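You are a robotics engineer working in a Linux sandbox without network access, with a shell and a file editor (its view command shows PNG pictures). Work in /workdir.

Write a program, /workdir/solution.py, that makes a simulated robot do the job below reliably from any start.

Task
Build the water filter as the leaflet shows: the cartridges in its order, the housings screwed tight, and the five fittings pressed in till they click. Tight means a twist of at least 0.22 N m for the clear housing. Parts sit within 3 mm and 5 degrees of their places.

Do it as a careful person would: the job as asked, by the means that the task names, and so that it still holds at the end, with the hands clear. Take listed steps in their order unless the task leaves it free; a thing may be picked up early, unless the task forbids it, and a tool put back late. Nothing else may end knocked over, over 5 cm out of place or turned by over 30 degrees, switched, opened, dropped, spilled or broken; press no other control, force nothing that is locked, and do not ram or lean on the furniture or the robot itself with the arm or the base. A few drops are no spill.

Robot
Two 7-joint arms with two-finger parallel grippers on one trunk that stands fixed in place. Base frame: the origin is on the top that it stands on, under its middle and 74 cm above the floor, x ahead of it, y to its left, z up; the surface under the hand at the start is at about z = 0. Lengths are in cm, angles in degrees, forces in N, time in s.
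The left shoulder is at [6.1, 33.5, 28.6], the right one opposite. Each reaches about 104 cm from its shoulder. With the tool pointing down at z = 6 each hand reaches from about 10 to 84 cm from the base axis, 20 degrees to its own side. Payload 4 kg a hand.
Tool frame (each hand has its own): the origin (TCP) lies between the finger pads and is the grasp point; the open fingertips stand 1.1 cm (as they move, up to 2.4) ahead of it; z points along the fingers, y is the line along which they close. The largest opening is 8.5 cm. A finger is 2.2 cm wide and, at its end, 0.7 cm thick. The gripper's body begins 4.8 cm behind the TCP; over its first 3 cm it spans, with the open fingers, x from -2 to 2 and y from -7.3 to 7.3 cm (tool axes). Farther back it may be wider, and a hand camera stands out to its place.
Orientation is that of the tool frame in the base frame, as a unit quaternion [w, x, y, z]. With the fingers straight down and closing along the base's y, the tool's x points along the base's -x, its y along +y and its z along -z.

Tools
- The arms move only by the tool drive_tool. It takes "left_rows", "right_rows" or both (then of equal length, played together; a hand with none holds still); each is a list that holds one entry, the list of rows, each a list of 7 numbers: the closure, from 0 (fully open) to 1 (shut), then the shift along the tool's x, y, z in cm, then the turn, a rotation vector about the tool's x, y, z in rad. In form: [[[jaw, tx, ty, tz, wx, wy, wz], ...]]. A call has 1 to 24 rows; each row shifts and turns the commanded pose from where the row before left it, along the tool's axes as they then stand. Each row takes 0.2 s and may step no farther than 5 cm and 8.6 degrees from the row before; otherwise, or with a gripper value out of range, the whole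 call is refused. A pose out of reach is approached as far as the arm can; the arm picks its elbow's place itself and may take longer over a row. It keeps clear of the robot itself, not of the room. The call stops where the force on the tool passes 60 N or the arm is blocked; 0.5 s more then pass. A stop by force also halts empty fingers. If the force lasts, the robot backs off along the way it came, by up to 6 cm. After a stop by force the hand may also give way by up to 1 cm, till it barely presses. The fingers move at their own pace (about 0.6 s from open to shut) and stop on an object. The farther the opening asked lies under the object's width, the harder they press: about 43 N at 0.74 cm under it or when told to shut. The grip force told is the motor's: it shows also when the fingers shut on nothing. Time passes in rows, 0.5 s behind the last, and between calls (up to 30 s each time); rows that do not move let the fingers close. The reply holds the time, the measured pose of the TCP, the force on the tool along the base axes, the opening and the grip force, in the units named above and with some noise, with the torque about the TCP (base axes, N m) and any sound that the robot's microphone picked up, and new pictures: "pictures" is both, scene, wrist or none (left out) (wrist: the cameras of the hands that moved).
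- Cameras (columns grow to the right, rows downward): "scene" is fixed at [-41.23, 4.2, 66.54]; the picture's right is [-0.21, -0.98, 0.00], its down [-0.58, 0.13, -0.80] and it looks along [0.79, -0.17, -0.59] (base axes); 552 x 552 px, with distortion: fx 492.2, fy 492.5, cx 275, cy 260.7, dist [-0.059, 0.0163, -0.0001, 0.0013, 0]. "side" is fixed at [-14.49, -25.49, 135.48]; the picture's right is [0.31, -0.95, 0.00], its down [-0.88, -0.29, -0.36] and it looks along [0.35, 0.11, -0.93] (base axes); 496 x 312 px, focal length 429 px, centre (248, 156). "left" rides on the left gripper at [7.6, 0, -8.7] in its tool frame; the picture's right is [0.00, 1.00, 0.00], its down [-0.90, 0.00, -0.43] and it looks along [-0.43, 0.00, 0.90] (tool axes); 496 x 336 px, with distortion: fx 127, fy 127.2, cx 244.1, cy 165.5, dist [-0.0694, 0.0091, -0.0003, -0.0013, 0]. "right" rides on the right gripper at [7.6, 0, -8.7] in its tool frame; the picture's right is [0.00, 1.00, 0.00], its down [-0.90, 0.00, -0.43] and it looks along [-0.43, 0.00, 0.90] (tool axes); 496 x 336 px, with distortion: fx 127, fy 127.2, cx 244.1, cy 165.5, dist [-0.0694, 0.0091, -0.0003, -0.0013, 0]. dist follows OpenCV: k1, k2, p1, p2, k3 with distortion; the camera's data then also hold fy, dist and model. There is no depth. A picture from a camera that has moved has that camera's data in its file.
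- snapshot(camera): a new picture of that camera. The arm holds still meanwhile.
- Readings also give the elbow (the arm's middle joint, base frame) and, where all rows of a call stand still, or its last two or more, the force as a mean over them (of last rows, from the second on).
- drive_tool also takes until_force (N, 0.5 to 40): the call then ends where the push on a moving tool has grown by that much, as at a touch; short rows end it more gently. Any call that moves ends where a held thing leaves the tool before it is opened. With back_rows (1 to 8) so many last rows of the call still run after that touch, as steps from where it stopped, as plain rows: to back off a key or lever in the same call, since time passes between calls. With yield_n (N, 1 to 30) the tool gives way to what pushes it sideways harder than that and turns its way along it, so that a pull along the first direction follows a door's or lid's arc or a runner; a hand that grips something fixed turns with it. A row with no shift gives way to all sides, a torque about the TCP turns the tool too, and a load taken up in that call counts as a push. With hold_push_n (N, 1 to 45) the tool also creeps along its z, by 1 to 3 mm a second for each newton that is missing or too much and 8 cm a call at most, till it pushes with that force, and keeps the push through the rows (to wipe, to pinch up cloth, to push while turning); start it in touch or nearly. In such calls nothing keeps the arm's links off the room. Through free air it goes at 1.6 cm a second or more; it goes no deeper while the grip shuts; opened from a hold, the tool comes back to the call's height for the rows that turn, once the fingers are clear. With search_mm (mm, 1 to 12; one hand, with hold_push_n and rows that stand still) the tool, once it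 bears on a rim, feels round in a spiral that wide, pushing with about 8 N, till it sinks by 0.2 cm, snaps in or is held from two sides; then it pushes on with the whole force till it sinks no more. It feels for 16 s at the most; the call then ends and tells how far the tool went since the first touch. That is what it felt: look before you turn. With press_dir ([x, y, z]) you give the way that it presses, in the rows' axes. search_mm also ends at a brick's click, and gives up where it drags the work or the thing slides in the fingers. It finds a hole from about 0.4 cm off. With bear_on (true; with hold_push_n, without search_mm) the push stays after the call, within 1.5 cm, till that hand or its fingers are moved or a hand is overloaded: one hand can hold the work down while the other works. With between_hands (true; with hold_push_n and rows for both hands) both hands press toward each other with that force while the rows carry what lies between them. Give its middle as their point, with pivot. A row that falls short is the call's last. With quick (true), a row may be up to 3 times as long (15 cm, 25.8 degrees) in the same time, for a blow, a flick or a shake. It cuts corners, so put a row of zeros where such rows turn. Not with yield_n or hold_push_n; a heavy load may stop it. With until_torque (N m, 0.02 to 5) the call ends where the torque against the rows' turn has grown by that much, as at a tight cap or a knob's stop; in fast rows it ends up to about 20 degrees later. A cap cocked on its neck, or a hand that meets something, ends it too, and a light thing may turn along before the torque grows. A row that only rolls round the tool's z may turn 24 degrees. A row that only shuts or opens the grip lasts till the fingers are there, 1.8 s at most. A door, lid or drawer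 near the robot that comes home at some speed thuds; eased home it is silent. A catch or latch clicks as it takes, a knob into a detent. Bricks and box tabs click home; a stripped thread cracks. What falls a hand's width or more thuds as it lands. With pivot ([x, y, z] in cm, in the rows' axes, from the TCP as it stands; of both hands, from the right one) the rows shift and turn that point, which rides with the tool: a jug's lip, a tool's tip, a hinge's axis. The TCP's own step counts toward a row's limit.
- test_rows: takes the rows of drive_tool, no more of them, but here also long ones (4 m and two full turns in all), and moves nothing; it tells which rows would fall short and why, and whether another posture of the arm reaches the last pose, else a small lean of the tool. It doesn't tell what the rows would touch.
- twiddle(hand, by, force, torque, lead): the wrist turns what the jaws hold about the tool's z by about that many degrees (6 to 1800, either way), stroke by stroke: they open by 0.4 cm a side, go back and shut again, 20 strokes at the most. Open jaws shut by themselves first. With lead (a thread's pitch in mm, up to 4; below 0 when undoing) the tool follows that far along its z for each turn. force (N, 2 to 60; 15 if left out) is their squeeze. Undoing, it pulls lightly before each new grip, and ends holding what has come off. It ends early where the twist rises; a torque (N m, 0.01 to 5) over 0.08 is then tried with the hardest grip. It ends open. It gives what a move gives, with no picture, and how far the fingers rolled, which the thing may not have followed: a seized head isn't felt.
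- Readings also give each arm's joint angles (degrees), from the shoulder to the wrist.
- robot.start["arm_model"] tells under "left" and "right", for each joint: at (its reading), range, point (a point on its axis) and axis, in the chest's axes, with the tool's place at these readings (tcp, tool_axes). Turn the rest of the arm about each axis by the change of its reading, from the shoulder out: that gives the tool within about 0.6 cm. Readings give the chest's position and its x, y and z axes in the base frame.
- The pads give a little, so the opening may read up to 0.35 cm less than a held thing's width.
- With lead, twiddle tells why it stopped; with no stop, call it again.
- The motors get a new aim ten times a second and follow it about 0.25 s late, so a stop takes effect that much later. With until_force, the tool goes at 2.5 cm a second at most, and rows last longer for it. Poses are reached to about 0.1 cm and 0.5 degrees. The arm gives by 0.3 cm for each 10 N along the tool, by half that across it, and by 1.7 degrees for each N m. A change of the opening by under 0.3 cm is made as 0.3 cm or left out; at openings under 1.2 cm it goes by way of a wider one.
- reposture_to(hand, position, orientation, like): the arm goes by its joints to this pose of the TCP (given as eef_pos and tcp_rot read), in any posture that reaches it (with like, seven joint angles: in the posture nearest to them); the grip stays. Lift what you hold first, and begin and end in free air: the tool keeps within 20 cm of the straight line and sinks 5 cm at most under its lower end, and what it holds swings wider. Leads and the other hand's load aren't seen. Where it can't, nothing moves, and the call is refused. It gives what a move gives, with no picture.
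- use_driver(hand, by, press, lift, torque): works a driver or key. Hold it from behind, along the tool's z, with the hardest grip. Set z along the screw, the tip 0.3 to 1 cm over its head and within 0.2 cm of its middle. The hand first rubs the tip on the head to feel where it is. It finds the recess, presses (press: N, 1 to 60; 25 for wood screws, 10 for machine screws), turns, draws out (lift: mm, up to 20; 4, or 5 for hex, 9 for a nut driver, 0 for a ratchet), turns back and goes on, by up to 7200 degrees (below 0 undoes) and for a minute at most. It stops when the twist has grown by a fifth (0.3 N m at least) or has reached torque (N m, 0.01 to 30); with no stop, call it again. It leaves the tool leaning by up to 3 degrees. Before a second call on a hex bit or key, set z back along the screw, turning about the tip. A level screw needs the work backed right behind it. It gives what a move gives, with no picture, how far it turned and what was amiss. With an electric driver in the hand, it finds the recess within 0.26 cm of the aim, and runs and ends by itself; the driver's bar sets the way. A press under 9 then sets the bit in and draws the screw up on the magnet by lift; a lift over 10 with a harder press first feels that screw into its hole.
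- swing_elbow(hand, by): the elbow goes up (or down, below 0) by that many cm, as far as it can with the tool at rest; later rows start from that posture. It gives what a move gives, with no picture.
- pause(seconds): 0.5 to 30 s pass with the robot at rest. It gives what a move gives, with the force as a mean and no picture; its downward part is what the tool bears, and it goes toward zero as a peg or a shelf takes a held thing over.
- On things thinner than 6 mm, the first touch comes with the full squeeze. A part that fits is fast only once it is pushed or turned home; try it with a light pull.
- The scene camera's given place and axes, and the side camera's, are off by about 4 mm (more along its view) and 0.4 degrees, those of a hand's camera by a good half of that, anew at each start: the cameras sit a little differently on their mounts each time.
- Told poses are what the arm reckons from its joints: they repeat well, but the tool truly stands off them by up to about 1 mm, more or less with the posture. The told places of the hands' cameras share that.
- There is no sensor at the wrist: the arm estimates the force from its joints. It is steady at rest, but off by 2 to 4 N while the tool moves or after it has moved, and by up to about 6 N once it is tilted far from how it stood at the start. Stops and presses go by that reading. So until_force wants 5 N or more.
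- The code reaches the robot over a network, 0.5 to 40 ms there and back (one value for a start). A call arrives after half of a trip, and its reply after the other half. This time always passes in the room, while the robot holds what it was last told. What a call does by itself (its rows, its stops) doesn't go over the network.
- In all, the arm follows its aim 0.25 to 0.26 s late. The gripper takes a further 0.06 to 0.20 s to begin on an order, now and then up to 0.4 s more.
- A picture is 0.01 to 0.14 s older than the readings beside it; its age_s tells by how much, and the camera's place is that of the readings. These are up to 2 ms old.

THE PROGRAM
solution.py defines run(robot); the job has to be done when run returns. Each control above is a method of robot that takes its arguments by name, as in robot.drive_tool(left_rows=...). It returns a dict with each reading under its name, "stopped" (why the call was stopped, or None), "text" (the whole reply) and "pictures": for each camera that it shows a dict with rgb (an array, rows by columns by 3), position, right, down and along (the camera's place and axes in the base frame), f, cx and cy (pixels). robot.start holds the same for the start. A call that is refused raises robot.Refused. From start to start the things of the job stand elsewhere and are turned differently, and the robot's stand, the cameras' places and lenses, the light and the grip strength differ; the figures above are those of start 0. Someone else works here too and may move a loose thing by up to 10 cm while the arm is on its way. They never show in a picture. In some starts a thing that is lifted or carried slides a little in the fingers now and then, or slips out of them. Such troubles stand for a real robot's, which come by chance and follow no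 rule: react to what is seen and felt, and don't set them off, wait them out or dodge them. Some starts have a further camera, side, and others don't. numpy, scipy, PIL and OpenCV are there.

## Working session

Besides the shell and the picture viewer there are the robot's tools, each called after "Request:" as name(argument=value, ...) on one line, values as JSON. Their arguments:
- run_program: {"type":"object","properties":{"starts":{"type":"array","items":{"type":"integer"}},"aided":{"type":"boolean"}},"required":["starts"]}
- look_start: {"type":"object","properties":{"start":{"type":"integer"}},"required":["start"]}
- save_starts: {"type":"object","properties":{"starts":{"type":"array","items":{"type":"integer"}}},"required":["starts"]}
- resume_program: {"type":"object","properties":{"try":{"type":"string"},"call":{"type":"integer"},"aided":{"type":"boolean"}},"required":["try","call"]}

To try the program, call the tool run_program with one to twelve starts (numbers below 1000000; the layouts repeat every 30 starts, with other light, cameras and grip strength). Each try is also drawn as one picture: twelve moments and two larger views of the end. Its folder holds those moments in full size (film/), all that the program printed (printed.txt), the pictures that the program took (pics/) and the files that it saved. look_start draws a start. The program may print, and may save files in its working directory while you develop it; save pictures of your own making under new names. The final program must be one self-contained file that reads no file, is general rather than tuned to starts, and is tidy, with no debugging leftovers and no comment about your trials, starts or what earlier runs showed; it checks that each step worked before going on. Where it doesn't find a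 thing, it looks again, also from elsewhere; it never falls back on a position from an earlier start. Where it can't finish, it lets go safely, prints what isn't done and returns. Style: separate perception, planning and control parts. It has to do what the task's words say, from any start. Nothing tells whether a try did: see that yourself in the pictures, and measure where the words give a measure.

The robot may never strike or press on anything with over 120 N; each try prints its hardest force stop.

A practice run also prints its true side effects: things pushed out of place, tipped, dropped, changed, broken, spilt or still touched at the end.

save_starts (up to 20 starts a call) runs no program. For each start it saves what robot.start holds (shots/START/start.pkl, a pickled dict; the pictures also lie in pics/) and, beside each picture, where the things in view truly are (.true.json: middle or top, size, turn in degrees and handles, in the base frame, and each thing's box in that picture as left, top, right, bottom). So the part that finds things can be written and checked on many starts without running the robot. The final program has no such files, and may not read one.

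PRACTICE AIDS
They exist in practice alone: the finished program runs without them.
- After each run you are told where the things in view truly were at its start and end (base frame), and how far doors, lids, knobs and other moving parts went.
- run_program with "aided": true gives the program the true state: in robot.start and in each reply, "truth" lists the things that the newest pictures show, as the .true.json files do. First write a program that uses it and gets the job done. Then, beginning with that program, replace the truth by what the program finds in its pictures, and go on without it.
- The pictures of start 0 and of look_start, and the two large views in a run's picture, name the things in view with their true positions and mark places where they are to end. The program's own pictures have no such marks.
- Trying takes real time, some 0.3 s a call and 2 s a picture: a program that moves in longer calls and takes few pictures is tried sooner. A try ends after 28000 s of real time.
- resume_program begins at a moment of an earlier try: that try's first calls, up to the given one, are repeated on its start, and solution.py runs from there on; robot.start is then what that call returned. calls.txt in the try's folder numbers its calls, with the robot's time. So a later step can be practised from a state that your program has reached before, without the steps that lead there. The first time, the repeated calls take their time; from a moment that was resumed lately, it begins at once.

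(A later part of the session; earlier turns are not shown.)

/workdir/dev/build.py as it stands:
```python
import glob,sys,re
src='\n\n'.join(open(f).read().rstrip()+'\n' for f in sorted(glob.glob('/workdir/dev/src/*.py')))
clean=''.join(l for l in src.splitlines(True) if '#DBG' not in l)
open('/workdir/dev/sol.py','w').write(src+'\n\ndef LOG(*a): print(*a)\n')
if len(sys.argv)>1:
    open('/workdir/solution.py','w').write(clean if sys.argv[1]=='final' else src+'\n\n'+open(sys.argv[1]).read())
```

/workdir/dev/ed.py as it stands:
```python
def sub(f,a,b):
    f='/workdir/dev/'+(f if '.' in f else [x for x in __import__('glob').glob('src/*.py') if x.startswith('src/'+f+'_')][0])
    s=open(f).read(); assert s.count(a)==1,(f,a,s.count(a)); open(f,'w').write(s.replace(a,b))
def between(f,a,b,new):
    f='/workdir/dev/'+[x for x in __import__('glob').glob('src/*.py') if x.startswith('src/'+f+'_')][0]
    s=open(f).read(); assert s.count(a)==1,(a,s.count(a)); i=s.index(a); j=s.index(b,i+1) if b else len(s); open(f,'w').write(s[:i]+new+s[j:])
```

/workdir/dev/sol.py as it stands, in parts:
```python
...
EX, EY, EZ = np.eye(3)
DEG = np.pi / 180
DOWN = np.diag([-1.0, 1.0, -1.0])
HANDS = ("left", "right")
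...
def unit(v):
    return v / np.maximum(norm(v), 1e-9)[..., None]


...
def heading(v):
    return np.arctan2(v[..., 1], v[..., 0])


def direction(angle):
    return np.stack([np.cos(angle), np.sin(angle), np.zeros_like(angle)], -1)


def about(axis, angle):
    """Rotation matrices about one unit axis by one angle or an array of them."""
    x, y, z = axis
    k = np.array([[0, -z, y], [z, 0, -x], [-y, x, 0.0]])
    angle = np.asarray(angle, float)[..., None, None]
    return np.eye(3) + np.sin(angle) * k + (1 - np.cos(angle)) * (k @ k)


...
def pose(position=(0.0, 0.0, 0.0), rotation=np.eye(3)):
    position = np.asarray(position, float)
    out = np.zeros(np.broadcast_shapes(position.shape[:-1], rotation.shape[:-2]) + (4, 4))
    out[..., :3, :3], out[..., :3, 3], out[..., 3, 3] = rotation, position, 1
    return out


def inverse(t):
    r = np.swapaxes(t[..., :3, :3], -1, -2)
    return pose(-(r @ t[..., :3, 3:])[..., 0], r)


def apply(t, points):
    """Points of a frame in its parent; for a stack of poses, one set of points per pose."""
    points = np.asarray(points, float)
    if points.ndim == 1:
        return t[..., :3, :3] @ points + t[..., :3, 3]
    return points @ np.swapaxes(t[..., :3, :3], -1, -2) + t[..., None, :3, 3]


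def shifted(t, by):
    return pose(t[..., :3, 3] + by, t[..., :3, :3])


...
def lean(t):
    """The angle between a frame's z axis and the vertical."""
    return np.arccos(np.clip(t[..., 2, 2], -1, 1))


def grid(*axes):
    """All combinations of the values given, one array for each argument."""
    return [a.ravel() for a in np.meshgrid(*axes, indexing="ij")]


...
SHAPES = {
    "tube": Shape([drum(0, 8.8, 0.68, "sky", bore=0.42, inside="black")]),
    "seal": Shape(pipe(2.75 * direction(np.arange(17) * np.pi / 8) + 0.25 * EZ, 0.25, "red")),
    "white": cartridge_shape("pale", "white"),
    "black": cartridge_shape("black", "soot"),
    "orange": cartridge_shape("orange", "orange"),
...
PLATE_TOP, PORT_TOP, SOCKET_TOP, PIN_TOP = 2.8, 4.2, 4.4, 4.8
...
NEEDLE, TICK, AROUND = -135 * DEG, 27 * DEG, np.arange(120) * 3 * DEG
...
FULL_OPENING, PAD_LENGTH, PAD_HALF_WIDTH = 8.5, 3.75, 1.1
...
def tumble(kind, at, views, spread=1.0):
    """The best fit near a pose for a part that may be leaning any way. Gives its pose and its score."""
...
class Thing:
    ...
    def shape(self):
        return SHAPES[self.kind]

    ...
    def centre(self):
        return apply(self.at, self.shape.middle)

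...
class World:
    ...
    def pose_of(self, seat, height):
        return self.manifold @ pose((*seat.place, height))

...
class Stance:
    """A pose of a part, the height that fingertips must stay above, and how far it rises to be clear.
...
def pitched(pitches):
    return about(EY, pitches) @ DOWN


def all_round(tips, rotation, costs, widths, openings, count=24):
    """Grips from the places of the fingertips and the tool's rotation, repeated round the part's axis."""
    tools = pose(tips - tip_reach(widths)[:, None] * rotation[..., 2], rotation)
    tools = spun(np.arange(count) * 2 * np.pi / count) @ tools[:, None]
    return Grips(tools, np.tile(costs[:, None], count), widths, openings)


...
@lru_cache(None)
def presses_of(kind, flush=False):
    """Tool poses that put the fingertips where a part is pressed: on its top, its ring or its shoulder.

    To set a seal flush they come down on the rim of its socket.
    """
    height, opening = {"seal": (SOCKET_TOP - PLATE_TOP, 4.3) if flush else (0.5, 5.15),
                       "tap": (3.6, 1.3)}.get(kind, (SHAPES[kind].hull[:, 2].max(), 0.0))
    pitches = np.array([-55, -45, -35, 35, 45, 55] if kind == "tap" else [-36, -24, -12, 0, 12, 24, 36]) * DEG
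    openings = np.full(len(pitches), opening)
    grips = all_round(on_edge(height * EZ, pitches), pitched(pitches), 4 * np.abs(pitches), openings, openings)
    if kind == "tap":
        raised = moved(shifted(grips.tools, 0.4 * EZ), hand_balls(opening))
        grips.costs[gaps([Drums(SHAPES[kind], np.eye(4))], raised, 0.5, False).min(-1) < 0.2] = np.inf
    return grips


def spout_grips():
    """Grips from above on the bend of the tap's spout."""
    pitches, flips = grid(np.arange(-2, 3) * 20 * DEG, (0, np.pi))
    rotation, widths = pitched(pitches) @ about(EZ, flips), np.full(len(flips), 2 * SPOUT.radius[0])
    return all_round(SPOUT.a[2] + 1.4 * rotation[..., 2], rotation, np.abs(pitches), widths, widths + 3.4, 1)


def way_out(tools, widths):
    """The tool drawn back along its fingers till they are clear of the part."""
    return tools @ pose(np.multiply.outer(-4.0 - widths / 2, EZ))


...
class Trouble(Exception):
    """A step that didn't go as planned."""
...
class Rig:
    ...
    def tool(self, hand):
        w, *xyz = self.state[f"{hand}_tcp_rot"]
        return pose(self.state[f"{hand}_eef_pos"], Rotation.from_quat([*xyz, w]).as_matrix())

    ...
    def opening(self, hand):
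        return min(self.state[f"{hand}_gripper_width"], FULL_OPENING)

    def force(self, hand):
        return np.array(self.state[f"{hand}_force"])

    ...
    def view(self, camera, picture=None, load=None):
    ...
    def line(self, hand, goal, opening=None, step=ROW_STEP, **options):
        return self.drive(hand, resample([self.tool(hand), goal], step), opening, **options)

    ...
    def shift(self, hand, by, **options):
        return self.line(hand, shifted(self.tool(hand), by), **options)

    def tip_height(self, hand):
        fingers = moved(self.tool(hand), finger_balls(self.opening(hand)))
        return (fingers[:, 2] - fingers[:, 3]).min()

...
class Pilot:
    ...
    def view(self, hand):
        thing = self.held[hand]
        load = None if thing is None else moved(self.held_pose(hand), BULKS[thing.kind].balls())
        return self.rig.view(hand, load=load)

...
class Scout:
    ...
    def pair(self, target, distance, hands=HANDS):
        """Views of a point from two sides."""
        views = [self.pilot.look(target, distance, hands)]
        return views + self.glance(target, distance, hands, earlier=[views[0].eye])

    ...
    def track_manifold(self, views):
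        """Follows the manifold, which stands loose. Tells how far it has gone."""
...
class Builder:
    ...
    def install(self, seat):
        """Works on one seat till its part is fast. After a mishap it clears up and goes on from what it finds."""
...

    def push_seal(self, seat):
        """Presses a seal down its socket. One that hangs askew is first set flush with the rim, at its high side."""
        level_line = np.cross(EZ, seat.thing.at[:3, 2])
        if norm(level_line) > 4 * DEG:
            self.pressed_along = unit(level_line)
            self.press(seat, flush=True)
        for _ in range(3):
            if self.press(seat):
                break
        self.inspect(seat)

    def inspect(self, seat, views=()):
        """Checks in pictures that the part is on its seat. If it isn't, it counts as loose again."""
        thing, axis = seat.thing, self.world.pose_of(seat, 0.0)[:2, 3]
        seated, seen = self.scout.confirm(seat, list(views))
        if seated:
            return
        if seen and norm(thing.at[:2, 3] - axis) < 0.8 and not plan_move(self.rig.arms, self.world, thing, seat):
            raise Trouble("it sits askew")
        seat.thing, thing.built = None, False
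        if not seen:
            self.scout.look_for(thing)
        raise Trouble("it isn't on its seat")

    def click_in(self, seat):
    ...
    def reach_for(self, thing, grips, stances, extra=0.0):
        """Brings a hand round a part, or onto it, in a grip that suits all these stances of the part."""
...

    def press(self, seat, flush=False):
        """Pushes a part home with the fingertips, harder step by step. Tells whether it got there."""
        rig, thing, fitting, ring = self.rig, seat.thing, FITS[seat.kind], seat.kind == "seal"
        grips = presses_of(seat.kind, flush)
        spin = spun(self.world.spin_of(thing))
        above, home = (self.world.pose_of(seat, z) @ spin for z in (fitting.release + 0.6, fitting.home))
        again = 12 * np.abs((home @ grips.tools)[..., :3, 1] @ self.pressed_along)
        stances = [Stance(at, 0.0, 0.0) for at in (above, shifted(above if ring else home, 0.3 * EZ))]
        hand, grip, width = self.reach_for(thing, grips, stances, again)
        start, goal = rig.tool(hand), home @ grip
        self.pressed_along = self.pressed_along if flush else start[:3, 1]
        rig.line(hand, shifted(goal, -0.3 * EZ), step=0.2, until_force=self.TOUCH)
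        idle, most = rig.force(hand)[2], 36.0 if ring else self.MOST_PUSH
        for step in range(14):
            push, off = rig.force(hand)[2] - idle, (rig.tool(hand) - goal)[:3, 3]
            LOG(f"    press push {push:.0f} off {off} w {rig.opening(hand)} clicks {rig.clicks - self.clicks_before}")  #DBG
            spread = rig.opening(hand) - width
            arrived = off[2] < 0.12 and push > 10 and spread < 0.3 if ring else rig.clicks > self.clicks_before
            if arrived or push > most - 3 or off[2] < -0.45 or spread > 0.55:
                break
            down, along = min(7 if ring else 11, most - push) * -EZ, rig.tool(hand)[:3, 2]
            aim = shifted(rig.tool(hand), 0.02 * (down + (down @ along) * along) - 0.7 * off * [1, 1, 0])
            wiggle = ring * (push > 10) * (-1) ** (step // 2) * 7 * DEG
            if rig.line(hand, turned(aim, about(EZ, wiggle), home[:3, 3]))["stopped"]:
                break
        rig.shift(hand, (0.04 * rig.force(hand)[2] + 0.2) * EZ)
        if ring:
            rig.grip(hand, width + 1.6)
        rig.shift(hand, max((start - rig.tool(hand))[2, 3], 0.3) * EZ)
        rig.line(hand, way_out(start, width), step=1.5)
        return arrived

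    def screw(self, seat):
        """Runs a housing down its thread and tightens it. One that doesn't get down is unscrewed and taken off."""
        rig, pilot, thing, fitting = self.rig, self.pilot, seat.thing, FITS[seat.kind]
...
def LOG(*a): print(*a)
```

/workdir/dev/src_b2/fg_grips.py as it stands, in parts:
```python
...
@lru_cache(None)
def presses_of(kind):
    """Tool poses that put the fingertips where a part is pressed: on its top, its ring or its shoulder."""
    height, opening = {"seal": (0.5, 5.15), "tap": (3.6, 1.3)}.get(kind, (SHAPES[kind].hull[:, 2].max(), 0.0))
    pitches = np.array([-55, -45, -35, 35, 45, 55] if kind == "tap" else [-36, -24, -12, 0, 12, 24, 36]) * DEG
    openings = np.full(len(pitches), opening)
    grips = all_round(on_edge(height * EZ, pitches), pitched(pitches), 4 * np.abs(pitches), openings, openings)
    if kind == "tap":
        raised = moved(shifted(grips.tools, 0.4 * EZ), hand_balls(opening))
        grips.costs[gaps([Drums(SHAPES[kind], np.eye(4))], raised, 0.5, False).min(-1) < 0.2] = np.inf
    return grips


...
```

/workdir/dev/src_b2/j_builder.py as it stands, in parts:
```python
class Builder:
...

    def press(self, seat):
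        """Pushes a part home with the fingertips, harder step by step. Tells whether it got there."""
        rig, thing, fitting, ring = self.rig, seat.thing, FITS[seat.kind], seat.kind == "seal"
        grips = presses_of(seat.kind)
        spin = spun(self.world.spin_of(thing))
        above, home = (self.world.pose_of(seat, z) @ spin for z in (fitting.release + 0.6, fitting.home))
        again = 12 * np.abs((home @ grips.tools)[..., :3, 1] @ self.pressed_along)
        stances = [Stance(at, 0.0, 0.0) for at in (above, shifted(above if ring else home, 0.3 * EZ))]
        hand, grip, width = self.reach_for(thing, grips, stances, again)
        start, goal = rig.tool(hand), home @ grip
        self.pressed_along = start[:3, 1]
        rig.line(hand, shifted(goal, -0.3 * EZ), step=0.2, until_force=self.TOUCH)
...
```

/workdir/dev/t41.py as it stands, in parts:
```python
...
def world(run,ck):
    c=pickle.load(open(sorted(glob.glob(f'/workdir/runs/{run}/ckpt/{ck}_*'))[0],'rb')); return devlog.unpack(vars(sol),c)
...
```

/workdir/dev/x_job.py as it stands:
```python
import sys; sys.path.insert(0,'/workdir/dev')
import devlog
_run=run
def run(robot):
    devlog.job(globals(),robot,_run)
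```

View /workdir/v/a.png

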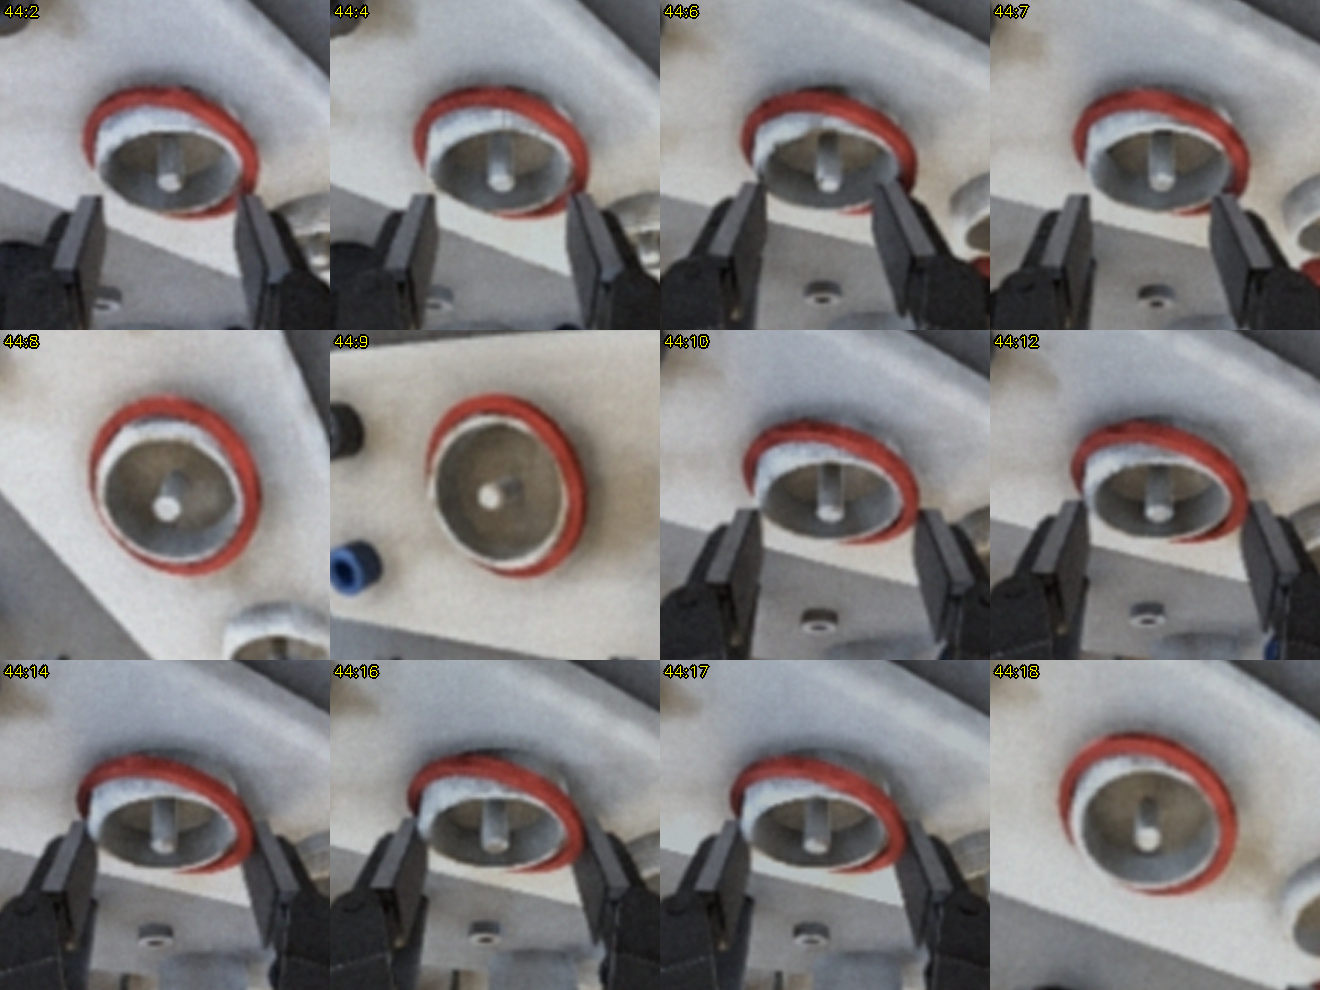

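```bash
cd /workdir/dev; cat > mkhack.py <<'E'
import json,sys
head='''
import numpy as np
rig.asked={h:rig.opening(h) for h in HANDS}
t=[x for x in world.things if x.kind=='seal' and abs(x.centre[0]-43.2)+abs(x.centre[1]-38.3)<2][0]
s=seats[0]; s.thing=t; t.built=True; t.at=world.pose_of(s,3.8)
def pose_now(world=world,scout=scout,s=s,t=t):
    vs=scout.pair(world.pose_of(s,3.5)[:3,3],15); scout.track_manifold(vs); home=world.pose_of(s,2.8)
    t.at,sc=tumble('seal',home,vs); LOG('hack',sc,(inverse(home)@t.at)[:3,3],np.degrees(lean(t.at)),t.at[:3,2])
pose_now()
'''
json.dump({"rounds":5,"goon":1,"loud":0,"stop":1,"ckpt":"/workdir/runs/029_start44/ckpt/00_*","hack":head+sys.stdin.read()+"\nseats.clear()"},open('opts.json','w'))
E
python3 mkhack.py <<'E'
def poke(b=b,s=s,t=t,rig=rig,world=world):
    ring = apply(t.at, 2.75 * direction(AROUND) + 0.25 * EZ)+0.25*EZ
    high = ring[ring[:, 2].argmax()]; low = ring[:,2].min()
    axis = world.pose_of(s, 0)[:3,3]
    at = pose(axis, about(EZ, heading(high - axis)))
    pitches,flips=grid(np.array([0,-6])*DEG,(0,np.pi))
    rot=pitched(pitches)
    tips=np.array([2.52,0,0])+PAD_HALF_WIDTH*np.array([np.cos(pitches),0*pitches,-np.sin(pitches)]).T
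    g=all_round(tips,rot@about(EZ,flips),np.abs(pitches),np.zeros(4),np.zeros(4),1)
    stances = [Stance(shifted(at, z * EZ), 0, 0) for z in (high[2] + 0.5, low)]
    hand, grip, width = b.reach_for(t, g, stances)
    start = rig.tool(hand); goal=stances[1].at @ grip
    rig.line(hand, goal, step=0.15, until_force=7)
    for i in range(10):
        off=(rig.tool(hand)-goal)[:3,3]; LOG('    poke',off,rig.force(hand),rig.tip_height(hand))
        if off[2]<0.08 or rig.force(hand)[2]>32: break
        rig.shift(hand,-0.25*EZ-0.5*off*[1,1,0])
    rig.shift(hand,2*EZ); rig.line(hand, way_out(start, width))
poke(); pose_now()
if lean(t.at)>6*DEG and lean(t.at)<1: poke(); pose_now()
b.pressed_along=unit(np.cross(EZ,t.at[:3,2]))
b.press(s); pose_now()
E
```

```text
(no output)
```

Request:
resume_program(try="029_start44", call=142)

```text
start 44: the program ran to its end; ended at 266 s after 52 calls; force stops 0; side effects: none; picture: runs/032_start44/film.png
truly, at the start (base frame, cm): red seal middle [43.3, 38.2, 1.9], turned -85.0 degrees; core tube middle [22.1, 39.2, 5.6], turned -93.0 degrees; white cartridge middle [39.8, 53.5, 3.6], turned 2.0 degrees; grey collar middle [7.9, 10.6, 0.6], turned -51.0 degrees; red seal middle [44.1, 29.3, 1.9], turned -85.0 degrees; core tube middle [27.3, 39.0, 5.6], turned -93.0 degrees; black cartridge middle [10.1, 19.0, 3.6], turned -152.0 degrees; grey collar middle [15.3, -30.4, 0.6], turned -13.0 degrees; red seal middle [44.8, 20.3, 1.9], turned -85.0 degrees; core tube middle [32.5, 38.7, 5.6], turned -93.0 degrees; orange cartridge middle [51.5, 55.0, 3.6], turned -28.0 degrees; grey collar middle [39.9, -31.1, 0.6], turned 126.0 degrees; clear housing middle [9.1, -8.4, 2.9], turned 93.0 degrees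; clear housing middle [33.8, -20.9, 2.9], turned -92.0 degrees; clear housing middle [15.2, -21.0, 2.9], turned 153.0 degrees; pressure gauge middle [34.8, -11.4, 1.8], turned -162.0 degrees
truly, at the end (base frame, cm): red seal middle [27.7, 21.2, 3.2], turned -29.0 degrees; core tube middle [22.1, 39.2, 5.6], turned -93.0 degrees; white cartridge middle [39.8, 53.5, 3.6], turned 2.0 degrees; grey collar middle [7.9, 10.6, 0.6], turned -51.0 degrees; red seal middle [44.1, 29.2, 1.9], turned -85.0 degrees; core tube middle [27.3, 39.0, 5.6], turned -93.0 degrees; black cartridge middle [10.1, 19.0, 3.6], turned -152.0 degrees; grey collar middle [15.3, -30.4, 0.6], turned -13.0 degrees; red seal middle [44.8, 20.2, 1.9], turned -85.0 degrees; core tube middle [32.5, 38.7, 5.6], turned -93.0 degrees; orange cartridge middle [51.5, 55.0, 3.6], turned -28.0 degrees; grey collar middle [39.9, -31.1, 0.6], turned 126.0 degrees; clear housing middle [9.1, -8.4, 2.9], turned 93.0 degrees; clear housing middle [33.8, -20.9, 2.9], turned -92.0 degrees; clear housing middle [15.2, -21.0, 2.9], turned 153.0 degrees; pressure gauge middle [34.8, -11.4, 1.8], turned -162.0 degrees
[99] The filter is built (resumed)
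```

```bash
cd /workdir/dev; grep -v "path cost\|  #" ../runs/032_start44/log.txt | cut -c1-130
```

```text
resumed /workdir/runs/029_start44/ckpt/00_94.1_37.0.pkl
    manifold support 0.69 moved [-0.29 -0.43] 0.97
hack 0.5758123307465731 [-0.05 -0.05  1.02] 15.18563046169981 [-0.16  0.21  0.97]
    poke [-0.06 -0.08  1.27] [-0.3 -0.4  0.6] 4.850912062326915
    poke [-0.06 -0.07  1.26] [-2.2 -0.9  6.2] 4.838098784147891
    poke [-0.04 -0.09  1.22] [-3.1 -0.6 14.5] 4.798088794705614
    poke [-0.01 -0.05  1.24] [-3.6 -1.8 21. ] 4.817851113822914
    poke [ 0.01 -0.06  1.21] [-5.1 -3.5 23.2] 4.785063872480492
    poke [ 0.03 -0.09  1.13] [-6.8 -2.9 31.6] 4.707608378733024
    poke [ 0.06 -0.1   1.09] [-7.4 -2.9 36.8] 4.664863810672934
    manifold support 0.73 moved [0.   0.01] 0.05
hack 0.5690414710102275 [-0.02  0.01  0.97] 12.464063505011934 [-0.11  0.18  0.98]
    poke [-0.03  0.05  1.04] [ 0.6 -0.1  1.9] 4.702068017260865
    poke [-0.03  0.05  1.03] [-0.5  2.5  8. ] 4.693349134032745
    poke [0.03 0.02 0.75] [-0.3 -1.   4.2] 4.413349134032745
    poke [ 0.08 -0.07  0.41] [ 0.9 -0.9  2.9] 4.066277681225288
    poke [ 0.08 -0.05  0.25] [ 0.1 -1.5  3.8] 3.911227311241352
    poke [ 0.05 -0.02 -0.06] [ 0.4 -2.7  3.4] 3.6040013249066507
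    manifold support 0.75 moved [-0.06 -0.02] 0.08
hack 0.3364738024167679 [-0.05  0.04  0.58] 2.4695807971741695 [-0.04  0.    1.  ]
    press push 0 off [ 0.08 -0.05  0.26] w 5.15 clicks 0
    press push 6 off [ 0.08 -0.04  0.23] w 5.21 clicks 0
    press push 10 off [0.1  0.02 0.08] w 5.24 clicks 0
    manifold support 0.75 moved [ 0.01 -0.02] 0.20
hack 0.29187055354876057 [-0.07 -0.    0.28] 3.169932549310558 [-0.02 -0.05  1.  ]
PRINT The filter is built (resumed)
```

```bash
cd /workdir/dev; cat > /tmp/e2.py <<'E'
from ed import *
sub('fg','''def presses_of(kind, flush=False):
    """Tool poses that put the fingertips where a part is pressed: on its top, its ring or its shoulder.

    To set a seal flush they come down on the rim of its socket.
    """
    height, opening = {"seal": (SOCKET_TOP - PLATE_TOP, 4.3) if flush else (0.5, 5.15),
                       "tap": (3.6, 1.3)}.get(kind, (SHAPES[kind].hull[:, 2].max(), 0.0))
''','''def presses_of(kind):
    """Tool poses that put the fingertips where a part is pressed: on its top, its ring or its shoulder."""
    height, opening = {"seal": (0.5, 5.15), "tap": (3.6, 1.3)}.get(kind, (SHAPES[kind].hull[:, 2].max(), 0.0))
''')
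sub('fg','''def spout_grips():''','''def pokes():
    """Tool poses that put the shut fingertips on one side of a seal, just outside its socket."""
    rolls, flips = grid(np.array([0, -12, 12, -24, 24]) * DEG, (0, np.pi))
    rotation, shut = about(EX, rolls) @ DOWN @ about(EZ, flips), np.zeros(len(flips))
    tips = (2.52 + PAD_HALF_WIDTH) * EX + np.outer(0.7 * np.abs(np.sin(rolls)), EZ)
    return all_round(tips, rotation, shut, shut, shut, 1)


def spout_grips():''')
between('j','    def push_seal','    def inspect','''    def push_seal(self, seat):
        """Presses a seal down its socket, each time across the last press, till the fingers find it home."""
        if abs(np.sin(lean(seat.thing.at))) > 5 * DEG:
            self.level_seal(seat)
        home = any(self.press(seat) < 0.28 for _ in range(4))
        self.inspect(seat)
        if not home:
            raise Trouble("it doesn't go home")

    def level_seal(self, seat):
        """Pushes the high side of a seal that hangs askew down to the level of its low side."""
        rig, axis = self.rig, self.world.pose_of(seat, 0.0)[:3, 3]
        crown = apply(seat.thing.at, seat.thing.shape.a) + 0.25 * EZ
        high = crown[crown[:, 2].argmax()]
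        stances = [Stance(pose(axis + z * EZ, about(EZ, heading(high - axis))), 0.0, 0.0)
                   for z in (high[2] + 0.5, crown[:, 2].min() - 0.1)]
        seat.thing.at = self.world.pose_of(seat, seat.thing.centre[2])
        hand, grip, width = self.reach_for(seat.thing, pokes(), stances)
        start = rig.tool(hand)
        rig.line(hand, stances[1].at @ grip, step=0.12, until_force=38)
        rig.line(hand, start)
        rig.line(hand, way_out(start, width), step=1.5)

''')
sub('j','''    def press(self, seat, flush=False):
        """Pushes a part home with the fingertips, harder step by step. Tells whether it got there."""''','''    def press(self, seat):
        """Pushes a part home with the fingertips, harder step by step. Tells how far from home they met it."""''')
sub('j','''grips = presses_of(seat.kind, flush)''','''grips = presses_of(seat.kind)''')
sub('j','''self.pressed_along if flush else start[:3, 1]''','''start[:3, 1]''')
sub('j','''        idle, most = rig.force(hand)[2], 36.0 if ring else self.MOST_PUSH
''','''        met, idle, most = (rig.tool(hand) - goal)[2, 3], rig.force(hand)[2], 36.0 if ring else self.MOST_PUSH
''')
sub('j','''arrived = off[2] < 0.12 and push > 10 and spread < 0.3 if ring else''','''arrived = off[2] < 0.08 and push > 10 and spread < 0.3 if ring else''')
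sub('j','''        rig.line(hand, way_out(start, width), step=1.5)
        return arrived
''','''        rig.line(hand, way_out(start, width), step=1.5)
        if ring:
            self.scout.track_manifold([self.pilot.view(hand)])
        return met
''')
E
PYTHONPATH=. python3 /tmp/e2.py; python3 build.py x_job.py; python3 mkhack.py <<'E'
b.install(s)
E
```

```text
(no output)
```

Request:
resume_program(try="029_start44", call=142)

```text
start 44: the program ran to its end; ended at 379 s after 137 calls; force stops 0; side effects: none; picture: runs/033_start44/film.png
truly, at the start (base frame, cm): red seal middle [43.3, 38.2, 1.9], turned -85.0 degrees; core tube middle [22.1, 39.2, 5.6], turned -93.0 degrees; white cartridge middle [39.8, 53.5, 3.6], turned 2.0 degrees; grey collar middle [7.9, 10.6, 0.6], turned -51.0 degrees; red seal middle [44.1, 29.3, 1.9], turned -85.0 degrees; core tube middle [27.3, 39.0, 5.6], turned -93.0 degrees; black cartridge middle [10.1, 19.0, 3.6], turned -152.0 degrees; grey collar middle [15.3, -30.4, 0.6], turned -13.0 degrees; red seal middle [44.8, 20.3, 1.9], turned -85.0 degrees; core tube middle [32.5, 38.7, 5.6], turned -93.0 degrees; orange cartridge middle [51.5, 55.0, 3.6], turned -28.0 degrees; grey collar middle [39.9, -31.1, 0.6], turned 126.0 degrees; clear housing middle [9.1, -8.4, 2.9], turned 93.0 degrees; clear housing middle [33.8, -20.9, 2.9], turned -92.0 degrees; clear housing middle [15.2, -21.0, 2.9], turned 153.0 degrees; pressure gauge middle [34.8, -11.4, 1.8], turned -162.0 degrees
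truly, at the end (base frame, cm): red seal middle [27.0, 21.7, 3.1], turned -31.0 degrees; core tube middle [22.1, 39.2, 5.6], turned -93.0 degrees; white cartridge middle [39.8, 53.5, 3.6], turned 2.0 degrees; grey collar middle [7.9, 10.6, 0.6], turned -51.0 degrees; red seal middle [44.1, 29.2, 1.9], turned -85.0 degrees; core tube middle [27.3, 39.0, 5.6], turned -93.0 degrees; black cartridge middle [10.1, 19.0, 3.6], turned -152.0 degrees; grey collar middle [15.3, -30.4, 0.6], turned -13.0 degrees; red seal middle [44.8, 20.2, 1.9], turned -85.0 degrees; core tube middle [32.5, 38.7, 5.6], turned -93.0 degrees; orange cartridge middle [51.5, 55.0, 3.6], turned -28.0 degrees; grey collar middle [39.9, -31.1, 0.6], turned 126.0 degrees; clear housing middle [9.1, -8.4, 2.9], turned 93.0 degrees; clear housing middle [33.8, -20.9, 2.9], turned -92.0 degrees; clear housing middle [15.2, -21.0, 2.9], turned 153.0 degrees; pressure gauge middle [34.8, -11.4, 1.8], turned -162.0 degrees
[184] The filter is built (resumed)
```

```bash
cd /workdir/dev; ./pl 033_start44; grep "'until_force': 38" ../runs/033_start44/log.txt | cut -c1-200
```

```text
 m[[-0.29 -0.43]]
hack 0.5712885276070383 [-0.05 -0.04  0.99] 14.730872996213025 [-0.15  0.2   0.97]
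| 
   P 0@0.8 7@0.8 13@0.8 22@0.7 33@0.6 36@0.6 LEFT  m[[ 0.11]
   P 0@1.5 5@1.4 10@1.4 3@0.8 1@0.6 2@0.3 4@0.1 10@0.1 16@0.0 LEFT  m[[-0.38 -0.13]]
   P 0@0.9 2@0.8 8@0.7 17@0.7 22@0.7 27@0.6 33@0.5 LEFT  m[[ 0.13]
   P 0@0.9 4@0.9 4@0.6 4@0.3 5@0.1 10@0.1 18@0.1 LEFT  m[[-0.41 -0.35]] m[[0.06 0.09]] =0.39[[-0.43 0.33 0.] m[[-0.03 -0.01]] =0.29[[-0.04 0.1 0.] m[[-0.01 -0.01]] =0.30[[0.01 0.11 0.]
    confirm 0.30 against 0.54 apart 1.60 at [-0.01  0.06  0.98] lean 12
PRINT the seal of socket 1: it sits askew
   P 0@0.7 4@0.7 14@0.7 21@0.6 28@0.5 34@0.5 LEFT  m[[ 0.02]
   P 0@1.2 5@1.1 2@0.8 3@0.5 4@0.3 9@0.3 12@0.1 19@-0.1  m[[-0.05 0.04]]
   P 0@0.0 7@-0.0 13@-0.0  m[[ 0.01] m[[-0.04 0.01]] =0.53[[-0.02 0.05 0.]
PRINT The filter is built (resumed)  #57 drive l n17 {'until_force': 38} t221 p[29.31, 17.86, 7.18] F[1.0, 1.0, 1.1] M0.02 w0.0 q[53, 24, 26, 136, -25, 24, -122] stopped in row 17 (left hand): the force on the tool changed by as much a
  #135 drive l n15 {'until_force': 38} t320 p[29.08, 18.58, 7.12] F[-3.1, -1.9, 36.0] M0.01 w0.0 q[62, 26, 39, 138, -38, 27, -115]  
```

```bash
cd /workdir/dev; PYTHONPATH=. python3 - <<'E'
from ed import *
sub('j','''            self.level_seal(seat)
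''','''            self.level_seal(seat)
            self.inspect(seat)
''')
E
python3 build.py x_job.py; python3 mkhack.py <<'E'
b.install(s)
E
cat dry.py; cat dd
```

```text
"""dry run of the control flow on the kinematic stand-in, perception stubbed"""
from fake import *
import devlog,sys
G=vars(sol)
if sys.argv[1].isdigit() and len(sys.argv[1])<3:
    r=Fake(int(sys.argv[1])); rig=Rig(r); world=pickle.load(open(f'worlds/{sys.argv[1]}.pkl','rb')); world.surveyed=True; seats=[s for s in seats_in_order(CARTRIDGES)]
    for k in KIT:
        for _ in range(world.missing(k)): seats.remove([s for s in seats if s.kind==k][-1])
else:
    f=sorted(glob.glob(f'/workdir/runs/{sys.argv[1]}/ckpt/00*'))[0]; c=pickle.load(open(f,'rb'))
    r=Fake(0); r.start.update(c['state']); r.q={h:np.radians(c['state'][h+'_joint angles']) for h in HANDS}
    rig=Rig(r); world,seats=devlog.unpack(G,c)
ARMS.update(rig.arms); r.twiddle=lambda **k:{**r.reply(),'stopped':'twist'}
pilot=Pilot(rig,world); scout=Scout(rig,pilot,world); b=Builder(rig,pilot,scout,world)
sol.LOG=lambda *a:None
class V:
    def __init__(s,e): s.eye=e
N=[0,0]
def view(h): N[1]+=1; return V(apply(rig.tool(h),CAMERA_AT))
pilot.view=view; scout.measure=lambda t,v:True; scout.still_there=lambda *a:True; scout.track_manifold=lambda v:0; scout.dbg_pose=lambda *a:0
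scout.mouth=lambda seat,v:world.pose_of(seat,0.)[:3,3]; b.check_grip=lambda *a:None; b.holding=lambda h:True
def insp(seat,views=None): pilot.look(world.pose_of(seat,FITS[seat.kind].home)[:3,3]+seat.thing.shape.middle,17); seat.thing.at=pose(world.pose_of(seat,FITS[seat.kind].home)[:3,3],about(EZ,heading(seat.thing.at[:3,0])))
b.inspect=insp; scout.sits=lambda seat:(insp(seat),True)[1]; b.feel_level=lambda h,e:e; sol.facing=lambda k,at,v:at
pr=b.press
def press(seat): pr(seat); rig.clicks+=1; return True
b.press=press; b.tighten=lambda h,w:(rig.grip(h,w+1.5),True)[1]
sc=b.screw
def tw(**k): rig.grip(k['hand'],4.9); return {**r.reply(),'stopped':'twist'}
r.twiddle=tw
call=rig.call
def cc(*a,**k): N[0]+=1; return call(*a,**k)
rig.call=cc
for name in ('raise_elbow','clear_way','detour','reposture'):
    def w(self,*a,_f=getattr(Pilot,name),_n=name):
        x=_f(self,*a)
        if x: print(_n[:3].upper(),end=' ')
        return x
    setattr(Pilot,name,w)
b.ROUNDS=5; go=Pilot.go
def go2(self,hand,goals,costs,tails=None,opening=None):
    try: return go(self,hand,goals,costs,tails,opening)
    except NoWay:
        if len(sys.argv)>2:
            print('\nNOWAY',hand,sys._getframe(1).f_code.co_name,'other',np.degrees(rig.joints(other(hand))).round(),rig.tool(other(hand))[:3,3].round())
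            __import__('whyno').why(hand,goals,costs,tails,self.surroundings(hand),self.moving_body(hand,opening),rig.joints(hand),rig.tool(hand),rig.arms[hand])
        raise
Pilot.go=go2
import os
if 'MR' in os.environ:
    mr=Pilot.make_room
    def mr2(self,hand,wanted,enough):
        now=gaps([Balls(wanted)],rig.body(hand)[2:],18,bench=False).min()
        arm=rig.arms[hand]; tools=resting_poses(arm); bodies=arm.body(arm.solve(tools,np.zeros(len(tools))),FULL_OPENING)[:,2:]
        room=gaps([Balls(wanted)],bodies,18,bench=False).min(1)
        if os.environ['MR']=='2' and now<enough:
            rc=reach_cost(arm,self.surroundings(hand),tools)
            for i in np.argsort(-room)[:60:3]: print(tools[i,:3,3].round(),'room %.1f reach %.1f'%(room[i],rc[i]),'free %.1f'%gaps(self.surroundings(hand),moved(tools[i],self.moving_body(hand))).min(),self.plan(hand,tools[i:i+1],np.zeros(1)) is not None)
        x=mr(self,hand,wanted,enough); print('\nMR',hand,'now %.1f'%now,enough,'best %.1f'%room.max(),tools[room.argmax(),:3,3].round(),'->',x,rig.tool(hand)[:3,3].round(),np.degrees(rig.joints(hand)).round(), 'room', np.sort(room)[::-4][:12].round(0)); return x
    Pilot.make_room=mr2
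FROM=int(os.environ.get('FROM',0)); TO=int(os.environ.get('TO',99)); rng=np.random.default_rng(int(os.environ.get('SEED',0)))
tk=b.take
def take(thing,seat,move):
    c=thing.centre; m=tk(thing,seat,move)
    if m.stopover or len(sys.argv)>2: print(f"[{thing.kind[:3]} {c[:2].round().astype(int).tolist()} {m.hand[0]}{m.costs[0]:.0f}"+(f">{m.stopover.at[:2,3].round().astype(int).tolist()}{'U' if lean(m.stopover.at)<.1 else ''}]" if m.stopover else ']'),end=' ')
    return m
b.take=take
if 'SEED' in os.environ:
    for t in world.things:
        if t.kind in('seal','tube'): continue
        for _ in range(20):
            at=turned(shifted(t.at,rng.uniform(0,10)*direction(rng.uniform(0,7))),about(EZ,rng.uniform(-.5,.5)),t.centre)
            h=apply(at,t.shape.hull)
            if gaps(world.solids(without=[t])+[Balls(a.column) for a in rig.arms.values()],np.c_[h,np.zeros(len(h))],bench=False).min()>1.5: t.at=at; break
for k,s in enumerate(seats):
    if k<FROM:
        s.thing=world.loose(s.kind)[0]; s.thing.built=True; s.thing.at=world.pose_of(s,FITS[s.kind].home); continue
    if k>=TO: break
    t=time.process_time()
    b.install(s)
    if not s.done: print('FAILED',s.name); break
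    if time.process_time()-t>6: print(s.kind[:3]+f'{time.process_time()-t:.0f}',end=' ')
print('L'+sys.argv[1],'calls',N,'t',round(r.t))
#!/bin/bash
# dd layouts... : dry runs, two at a time
printf '%s\n' "$@" | xargs -P2 -I{} sh -c 'timeout 500 python3 dry.py {} $V 2>&1 | tr "\n" " " | cut -c1-${W:-500} > /tmp/d{}.txt'
for l in "$@"; do cat /tmp/d$l.txt; done
```

Request:
resume_program(try="029_start44", call=142)

```text
start 44: the program ran to its end; ended at 278 s after 60 calls; force stops 0; side effects: none; picture: runs/034_start44/film.png
truly, at the start (base frame, cm): red seal middle [43.3, 38.2, 1.9], turned -85.0 degrees; core tube middle [22.1, 39.2, 5.6], turned -93.0 degrees; white cartridge middle [39.8, 53.5, 3.6], turned 2.0 degrees; grey collar middle [7.9, 10.6, 0.6], turned -51.0 degrees; red seal middle [44.1, 29.3, 1.9], turned -85.0 degrees; core tube middle [27.3, 39.0, 5.6], turned -93.0 degrees; black cartridge middle [10.1, 19.0, 3.6], turned -152.0 degrees; grey collar middle [15.3, -30.4, 0.6], turned -13.0 degrees; red seal middle [44.8, 20.3, 1.9], turned -85.0 degrees; core tube middle [32.5, 38.7, 5.6], turned -93.0 degrees; orange cartridge middle [51.5, 55.0, 3.6], turned -28.0 degrees; grey collar middle [39.9, -31.1, 0.6], turned 126.0 degrees; clear housing middle [9.1, -8.4, 2.9], turned 93.0 degrees; clear housing middle [33.8, -20.9, 2.9], turned -92.0 degrees; clear housing middle [15.2, -21.0, 2.9], turned 153.0 degrees; pressure gauge middle [34.8, -11.4, 1.8], turned -162.0 degrees
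truly, at the end (base frame, cm): red seal middle [27.7, 21.1, 3.1], turned -34.0 degrees; core tube middle [22.1, 39.2, 5.6], turned -93.0 degrees; white cartridge middle [39.8, 53.5, 3.6], turned 2.0 degrees; grey collar middle [7.9, 10.6, 0.6], turned -51.0 degrees; red seal middle [44.1, 29.2, 1.9], turned -85.0 degrees; core tube middle [27.3, 39.0, 5.6], turned -93.0 degrees; black cartridge middle [10.1, 19.0, 3.6], turned -152.0 degrees; grey collar middle [15.3, -30.4, 0.6], turned -13.0 degrees; red seal middle [44.8, 20.2, 1.9], turned -85.0 degrees; core tube middle [32.5, 38.7, 5.6], turned -93.0 degrees; orange cartridge middle [51.5, 55.0, 3.6], turned -28.0 degrees; grey collar middle [39.9, -31.1, 0.6], turned 126.0 degrees; clear housing middle [9.1, -8.4, 2.9], turned 93.0 degrees; clear housing middle [33.8, -20.9, 2.9], turned -92.0 degrees; clear housing middle [15.2, -21.0, 2.9], turned 153.0 degrees; pressure gauge middle [34.8, -11.4, 1.8], turned -162.0 degrees
[107] The filter is built (resumed)
```

```bash
cd /workdir/dev; ./pl 034_start44; grep "'until_force': 38" ../runs/034_start44/log.txt | cut -c1-200;  echo '{"rounds":8,"goon":1,"loud":0}' > opts.json
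```

```text
 m[[-0.29 -0.43]]
hack 0.5758123307465731 [-0.05 -0.05  1.02] 15.18563046169981 [-0.16  0.21  0.97]
|  m[[-0.05 0.04]] =0.52[[-0.17 -0.05 0.]
   P 0@0.8 8@0.8 15@0.7 22@0.7 32@0.6 35@0.7 LEFT  m[[ 0.09]
   P 0@1.3 4@1.3 10@1.2 16@1.2 2@0.5 6@0.4 11@0.1 15@-0.1  m[[-0.06 0.]
   P 0@-0.0 8@-0.0 13@-0.1  m[[ 0.08] m[[-0.02 0.] =0.50[[-0.04 0. 0.]
PRINT The filter is built (resumed)  #57 drive l n17 {'until_force': 38} t221 p[29.31, 17.81, 7.16] F[0.6, 1.8, 0.9] M0.01 w0.0 q[54, 24, 26, 136, -25, 24, -122] stopped in row 17 (left hand): the force on the tool changed by as much a
```

```bash
cd /workdir/dev; sed -i 's/def press(seat): pr(seat); rig.clicks+=1; return True/def press(seat): pr(seat); rig.clicks+=1; return 0.0/' dry.py; python3 build.py; W=700 ./dd 3 17 27 13
```

```text
Traceback (most recent call last):   File "/workdir/dev/dry.py", line 79, in <module>     b.install(s)     ~~~~~~~~~^^^   File "/workdir/dev/sol.py", line 2385, in install     self.bring(seat)     ~~~~~~~~~~^^^^^^   File "/workdir/dev/sol.py", line 2449, in bring     move = self.take(thing, seat, move)   File "/workdir/dev/dry.py", line 63, in take     c=thing.centre; m=tk(thing,seat,move)                       ~~^^^^^^^^^^^^^^^^^   File "/workdir/dev/sol.py", line 2457, in take     thing.eyes.append(apply(way_out(thing.at @ move.tools[0], move.widths[0]), CAMERA_AT))     ^^^^^^^^^^ AttributeError: 'Thing' object has no attribute 'eyes' 
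Traceback (most recent call last):   File "/workdir/dev/dry.py", line 6, in <module>     r=Fake(int(sys.argv[1])); rig=Rig(r); world=pickle.load(open(f'worlds/{sys.argv[1]}.pkl','rb')); world.surveyed=True; seats=[s for s in seats_in_order(CARTRIDGES)]                                                             ~~~~^^^^^^^^^^^^^^^^^^^^^^^^^^^^^^^^^^ FileNotFoundError: [Errno 2] No such file or directory: 'worlds/17.pkl' 
Traceback (most recent call last):   File "/workdir/dev/dry.py", line 6, in <module>     r=Fake(int(sys.argv[1])); rig=Rig(r); world=pickle.load(open(f'worlds/{sys.argv[1]}.pkl','rb')); world.surveyed=True; seats=[s for s in seats_in_order(CARTRIDGES)]                                                             ~~~~^^^^^^^^^^^^^^^^^^^^^^^^^^^^^^^^^^ FileNotFoundError: [Errno 2] No such file or directory: 'worlds/27.pkl' 
Traceback (most recent call last):   File "/workdir/dev/dry.py", line 6, in <module>     r=Fake(int(sys.argv[1])); rig=Rig(r); world=pickle.load(open(f'worlds/{sys.argv[1]}.pkl','rb')); world.surveyed=True; seats=[s for s in seats_in_order(CARTRIDGES)]                                                             ~~~~^^^^^^^^^^^^^^^^^^^^^^^^^^^^^^^^^^ FileNotFoundError: [Errno 2] No such file or directory: 'worlds/13.pkl' 
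```

```bash
cd /workdir/dev; W=700 ./dd 028_start17 029_start27 028_start13 029_start28
```

```text
[hou [15, -63] r6>[33, 8]U] [hou [51, -56] r6>[33, 8]U] RAI [hou [4, -45] r14>[43, -59]U] [plu [57, -45] r17>[41, 19]] RAI RAI DET RAI RAI RAI [con [30, -54] r8>[33, 6]] RAI Traceback (most recent call last):   File "/workdir/dev/dry.py", line 79, in <module>     b.install(s)     ~~~~~~~~~^^^   File "/workdir/dev/sol.py", line 2385, in install     self.bring(seat)     ~~~~~~~~~~^^^^^^   File "/workdir/dev/sol.py", line 2448, in bring     thing, move = self.choose(seat)                   ~~~~~~~~~~~^^^^^^   File "/workdir/dev/sol.py", line 2432, in choose     self.scout.survey()     ~~~~~~~~~~~~~~~~~^^   File "/workdir/dev/sol.py", line 2202, in survey     self.take_stock(views, world.surveye
RAI DET REP tub16 RAI RAI RAI RAI [hou [40, -48] r6>[39, -14]U] [hou [41, -26] l9>[41, -19]U] RAI REP RAI [hou [64, -25] r10>[41, -19]U] RAI [plu [48, 0] l30>[5, -17]] RAI DET REP RAI DET plu13 RAI DET DET gau29 con6 RAI RAI RAI tap9 L029_start27 calls [628, 147] t 1009 
[hou [39, -45] r6>[9, 13]U] RAI hou6 RAI [hou [69, -41] r6>[11, 15]U] RAI RAI [hou [55, -57] r11>[52, -54]U] RAI RAI RAI [plu [54, -38] r20>[10, 15]] RAI DET RAI RAI [con [31, -30] l10>[11, -18]] con11 RAI RAI RAI tap10 L028_start13 calls [585, 144] t 890 
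RAI RAI [hou [39, -45] r7>[15, 0]U] [hou [35, -25] r10>[43, 42]U] [hou [36, -33] l11>[15, 0]U] RAI DET DET the plug: the right hand finds no way DET DET the plug: the right hand finds no way DET DET the plug: the right hand finds no way DET DET the plug: the right hand finds no way DET DET the plug: the right hand finds no way FAILED the plug L029_start28 calls [406, 104] t 616 
```

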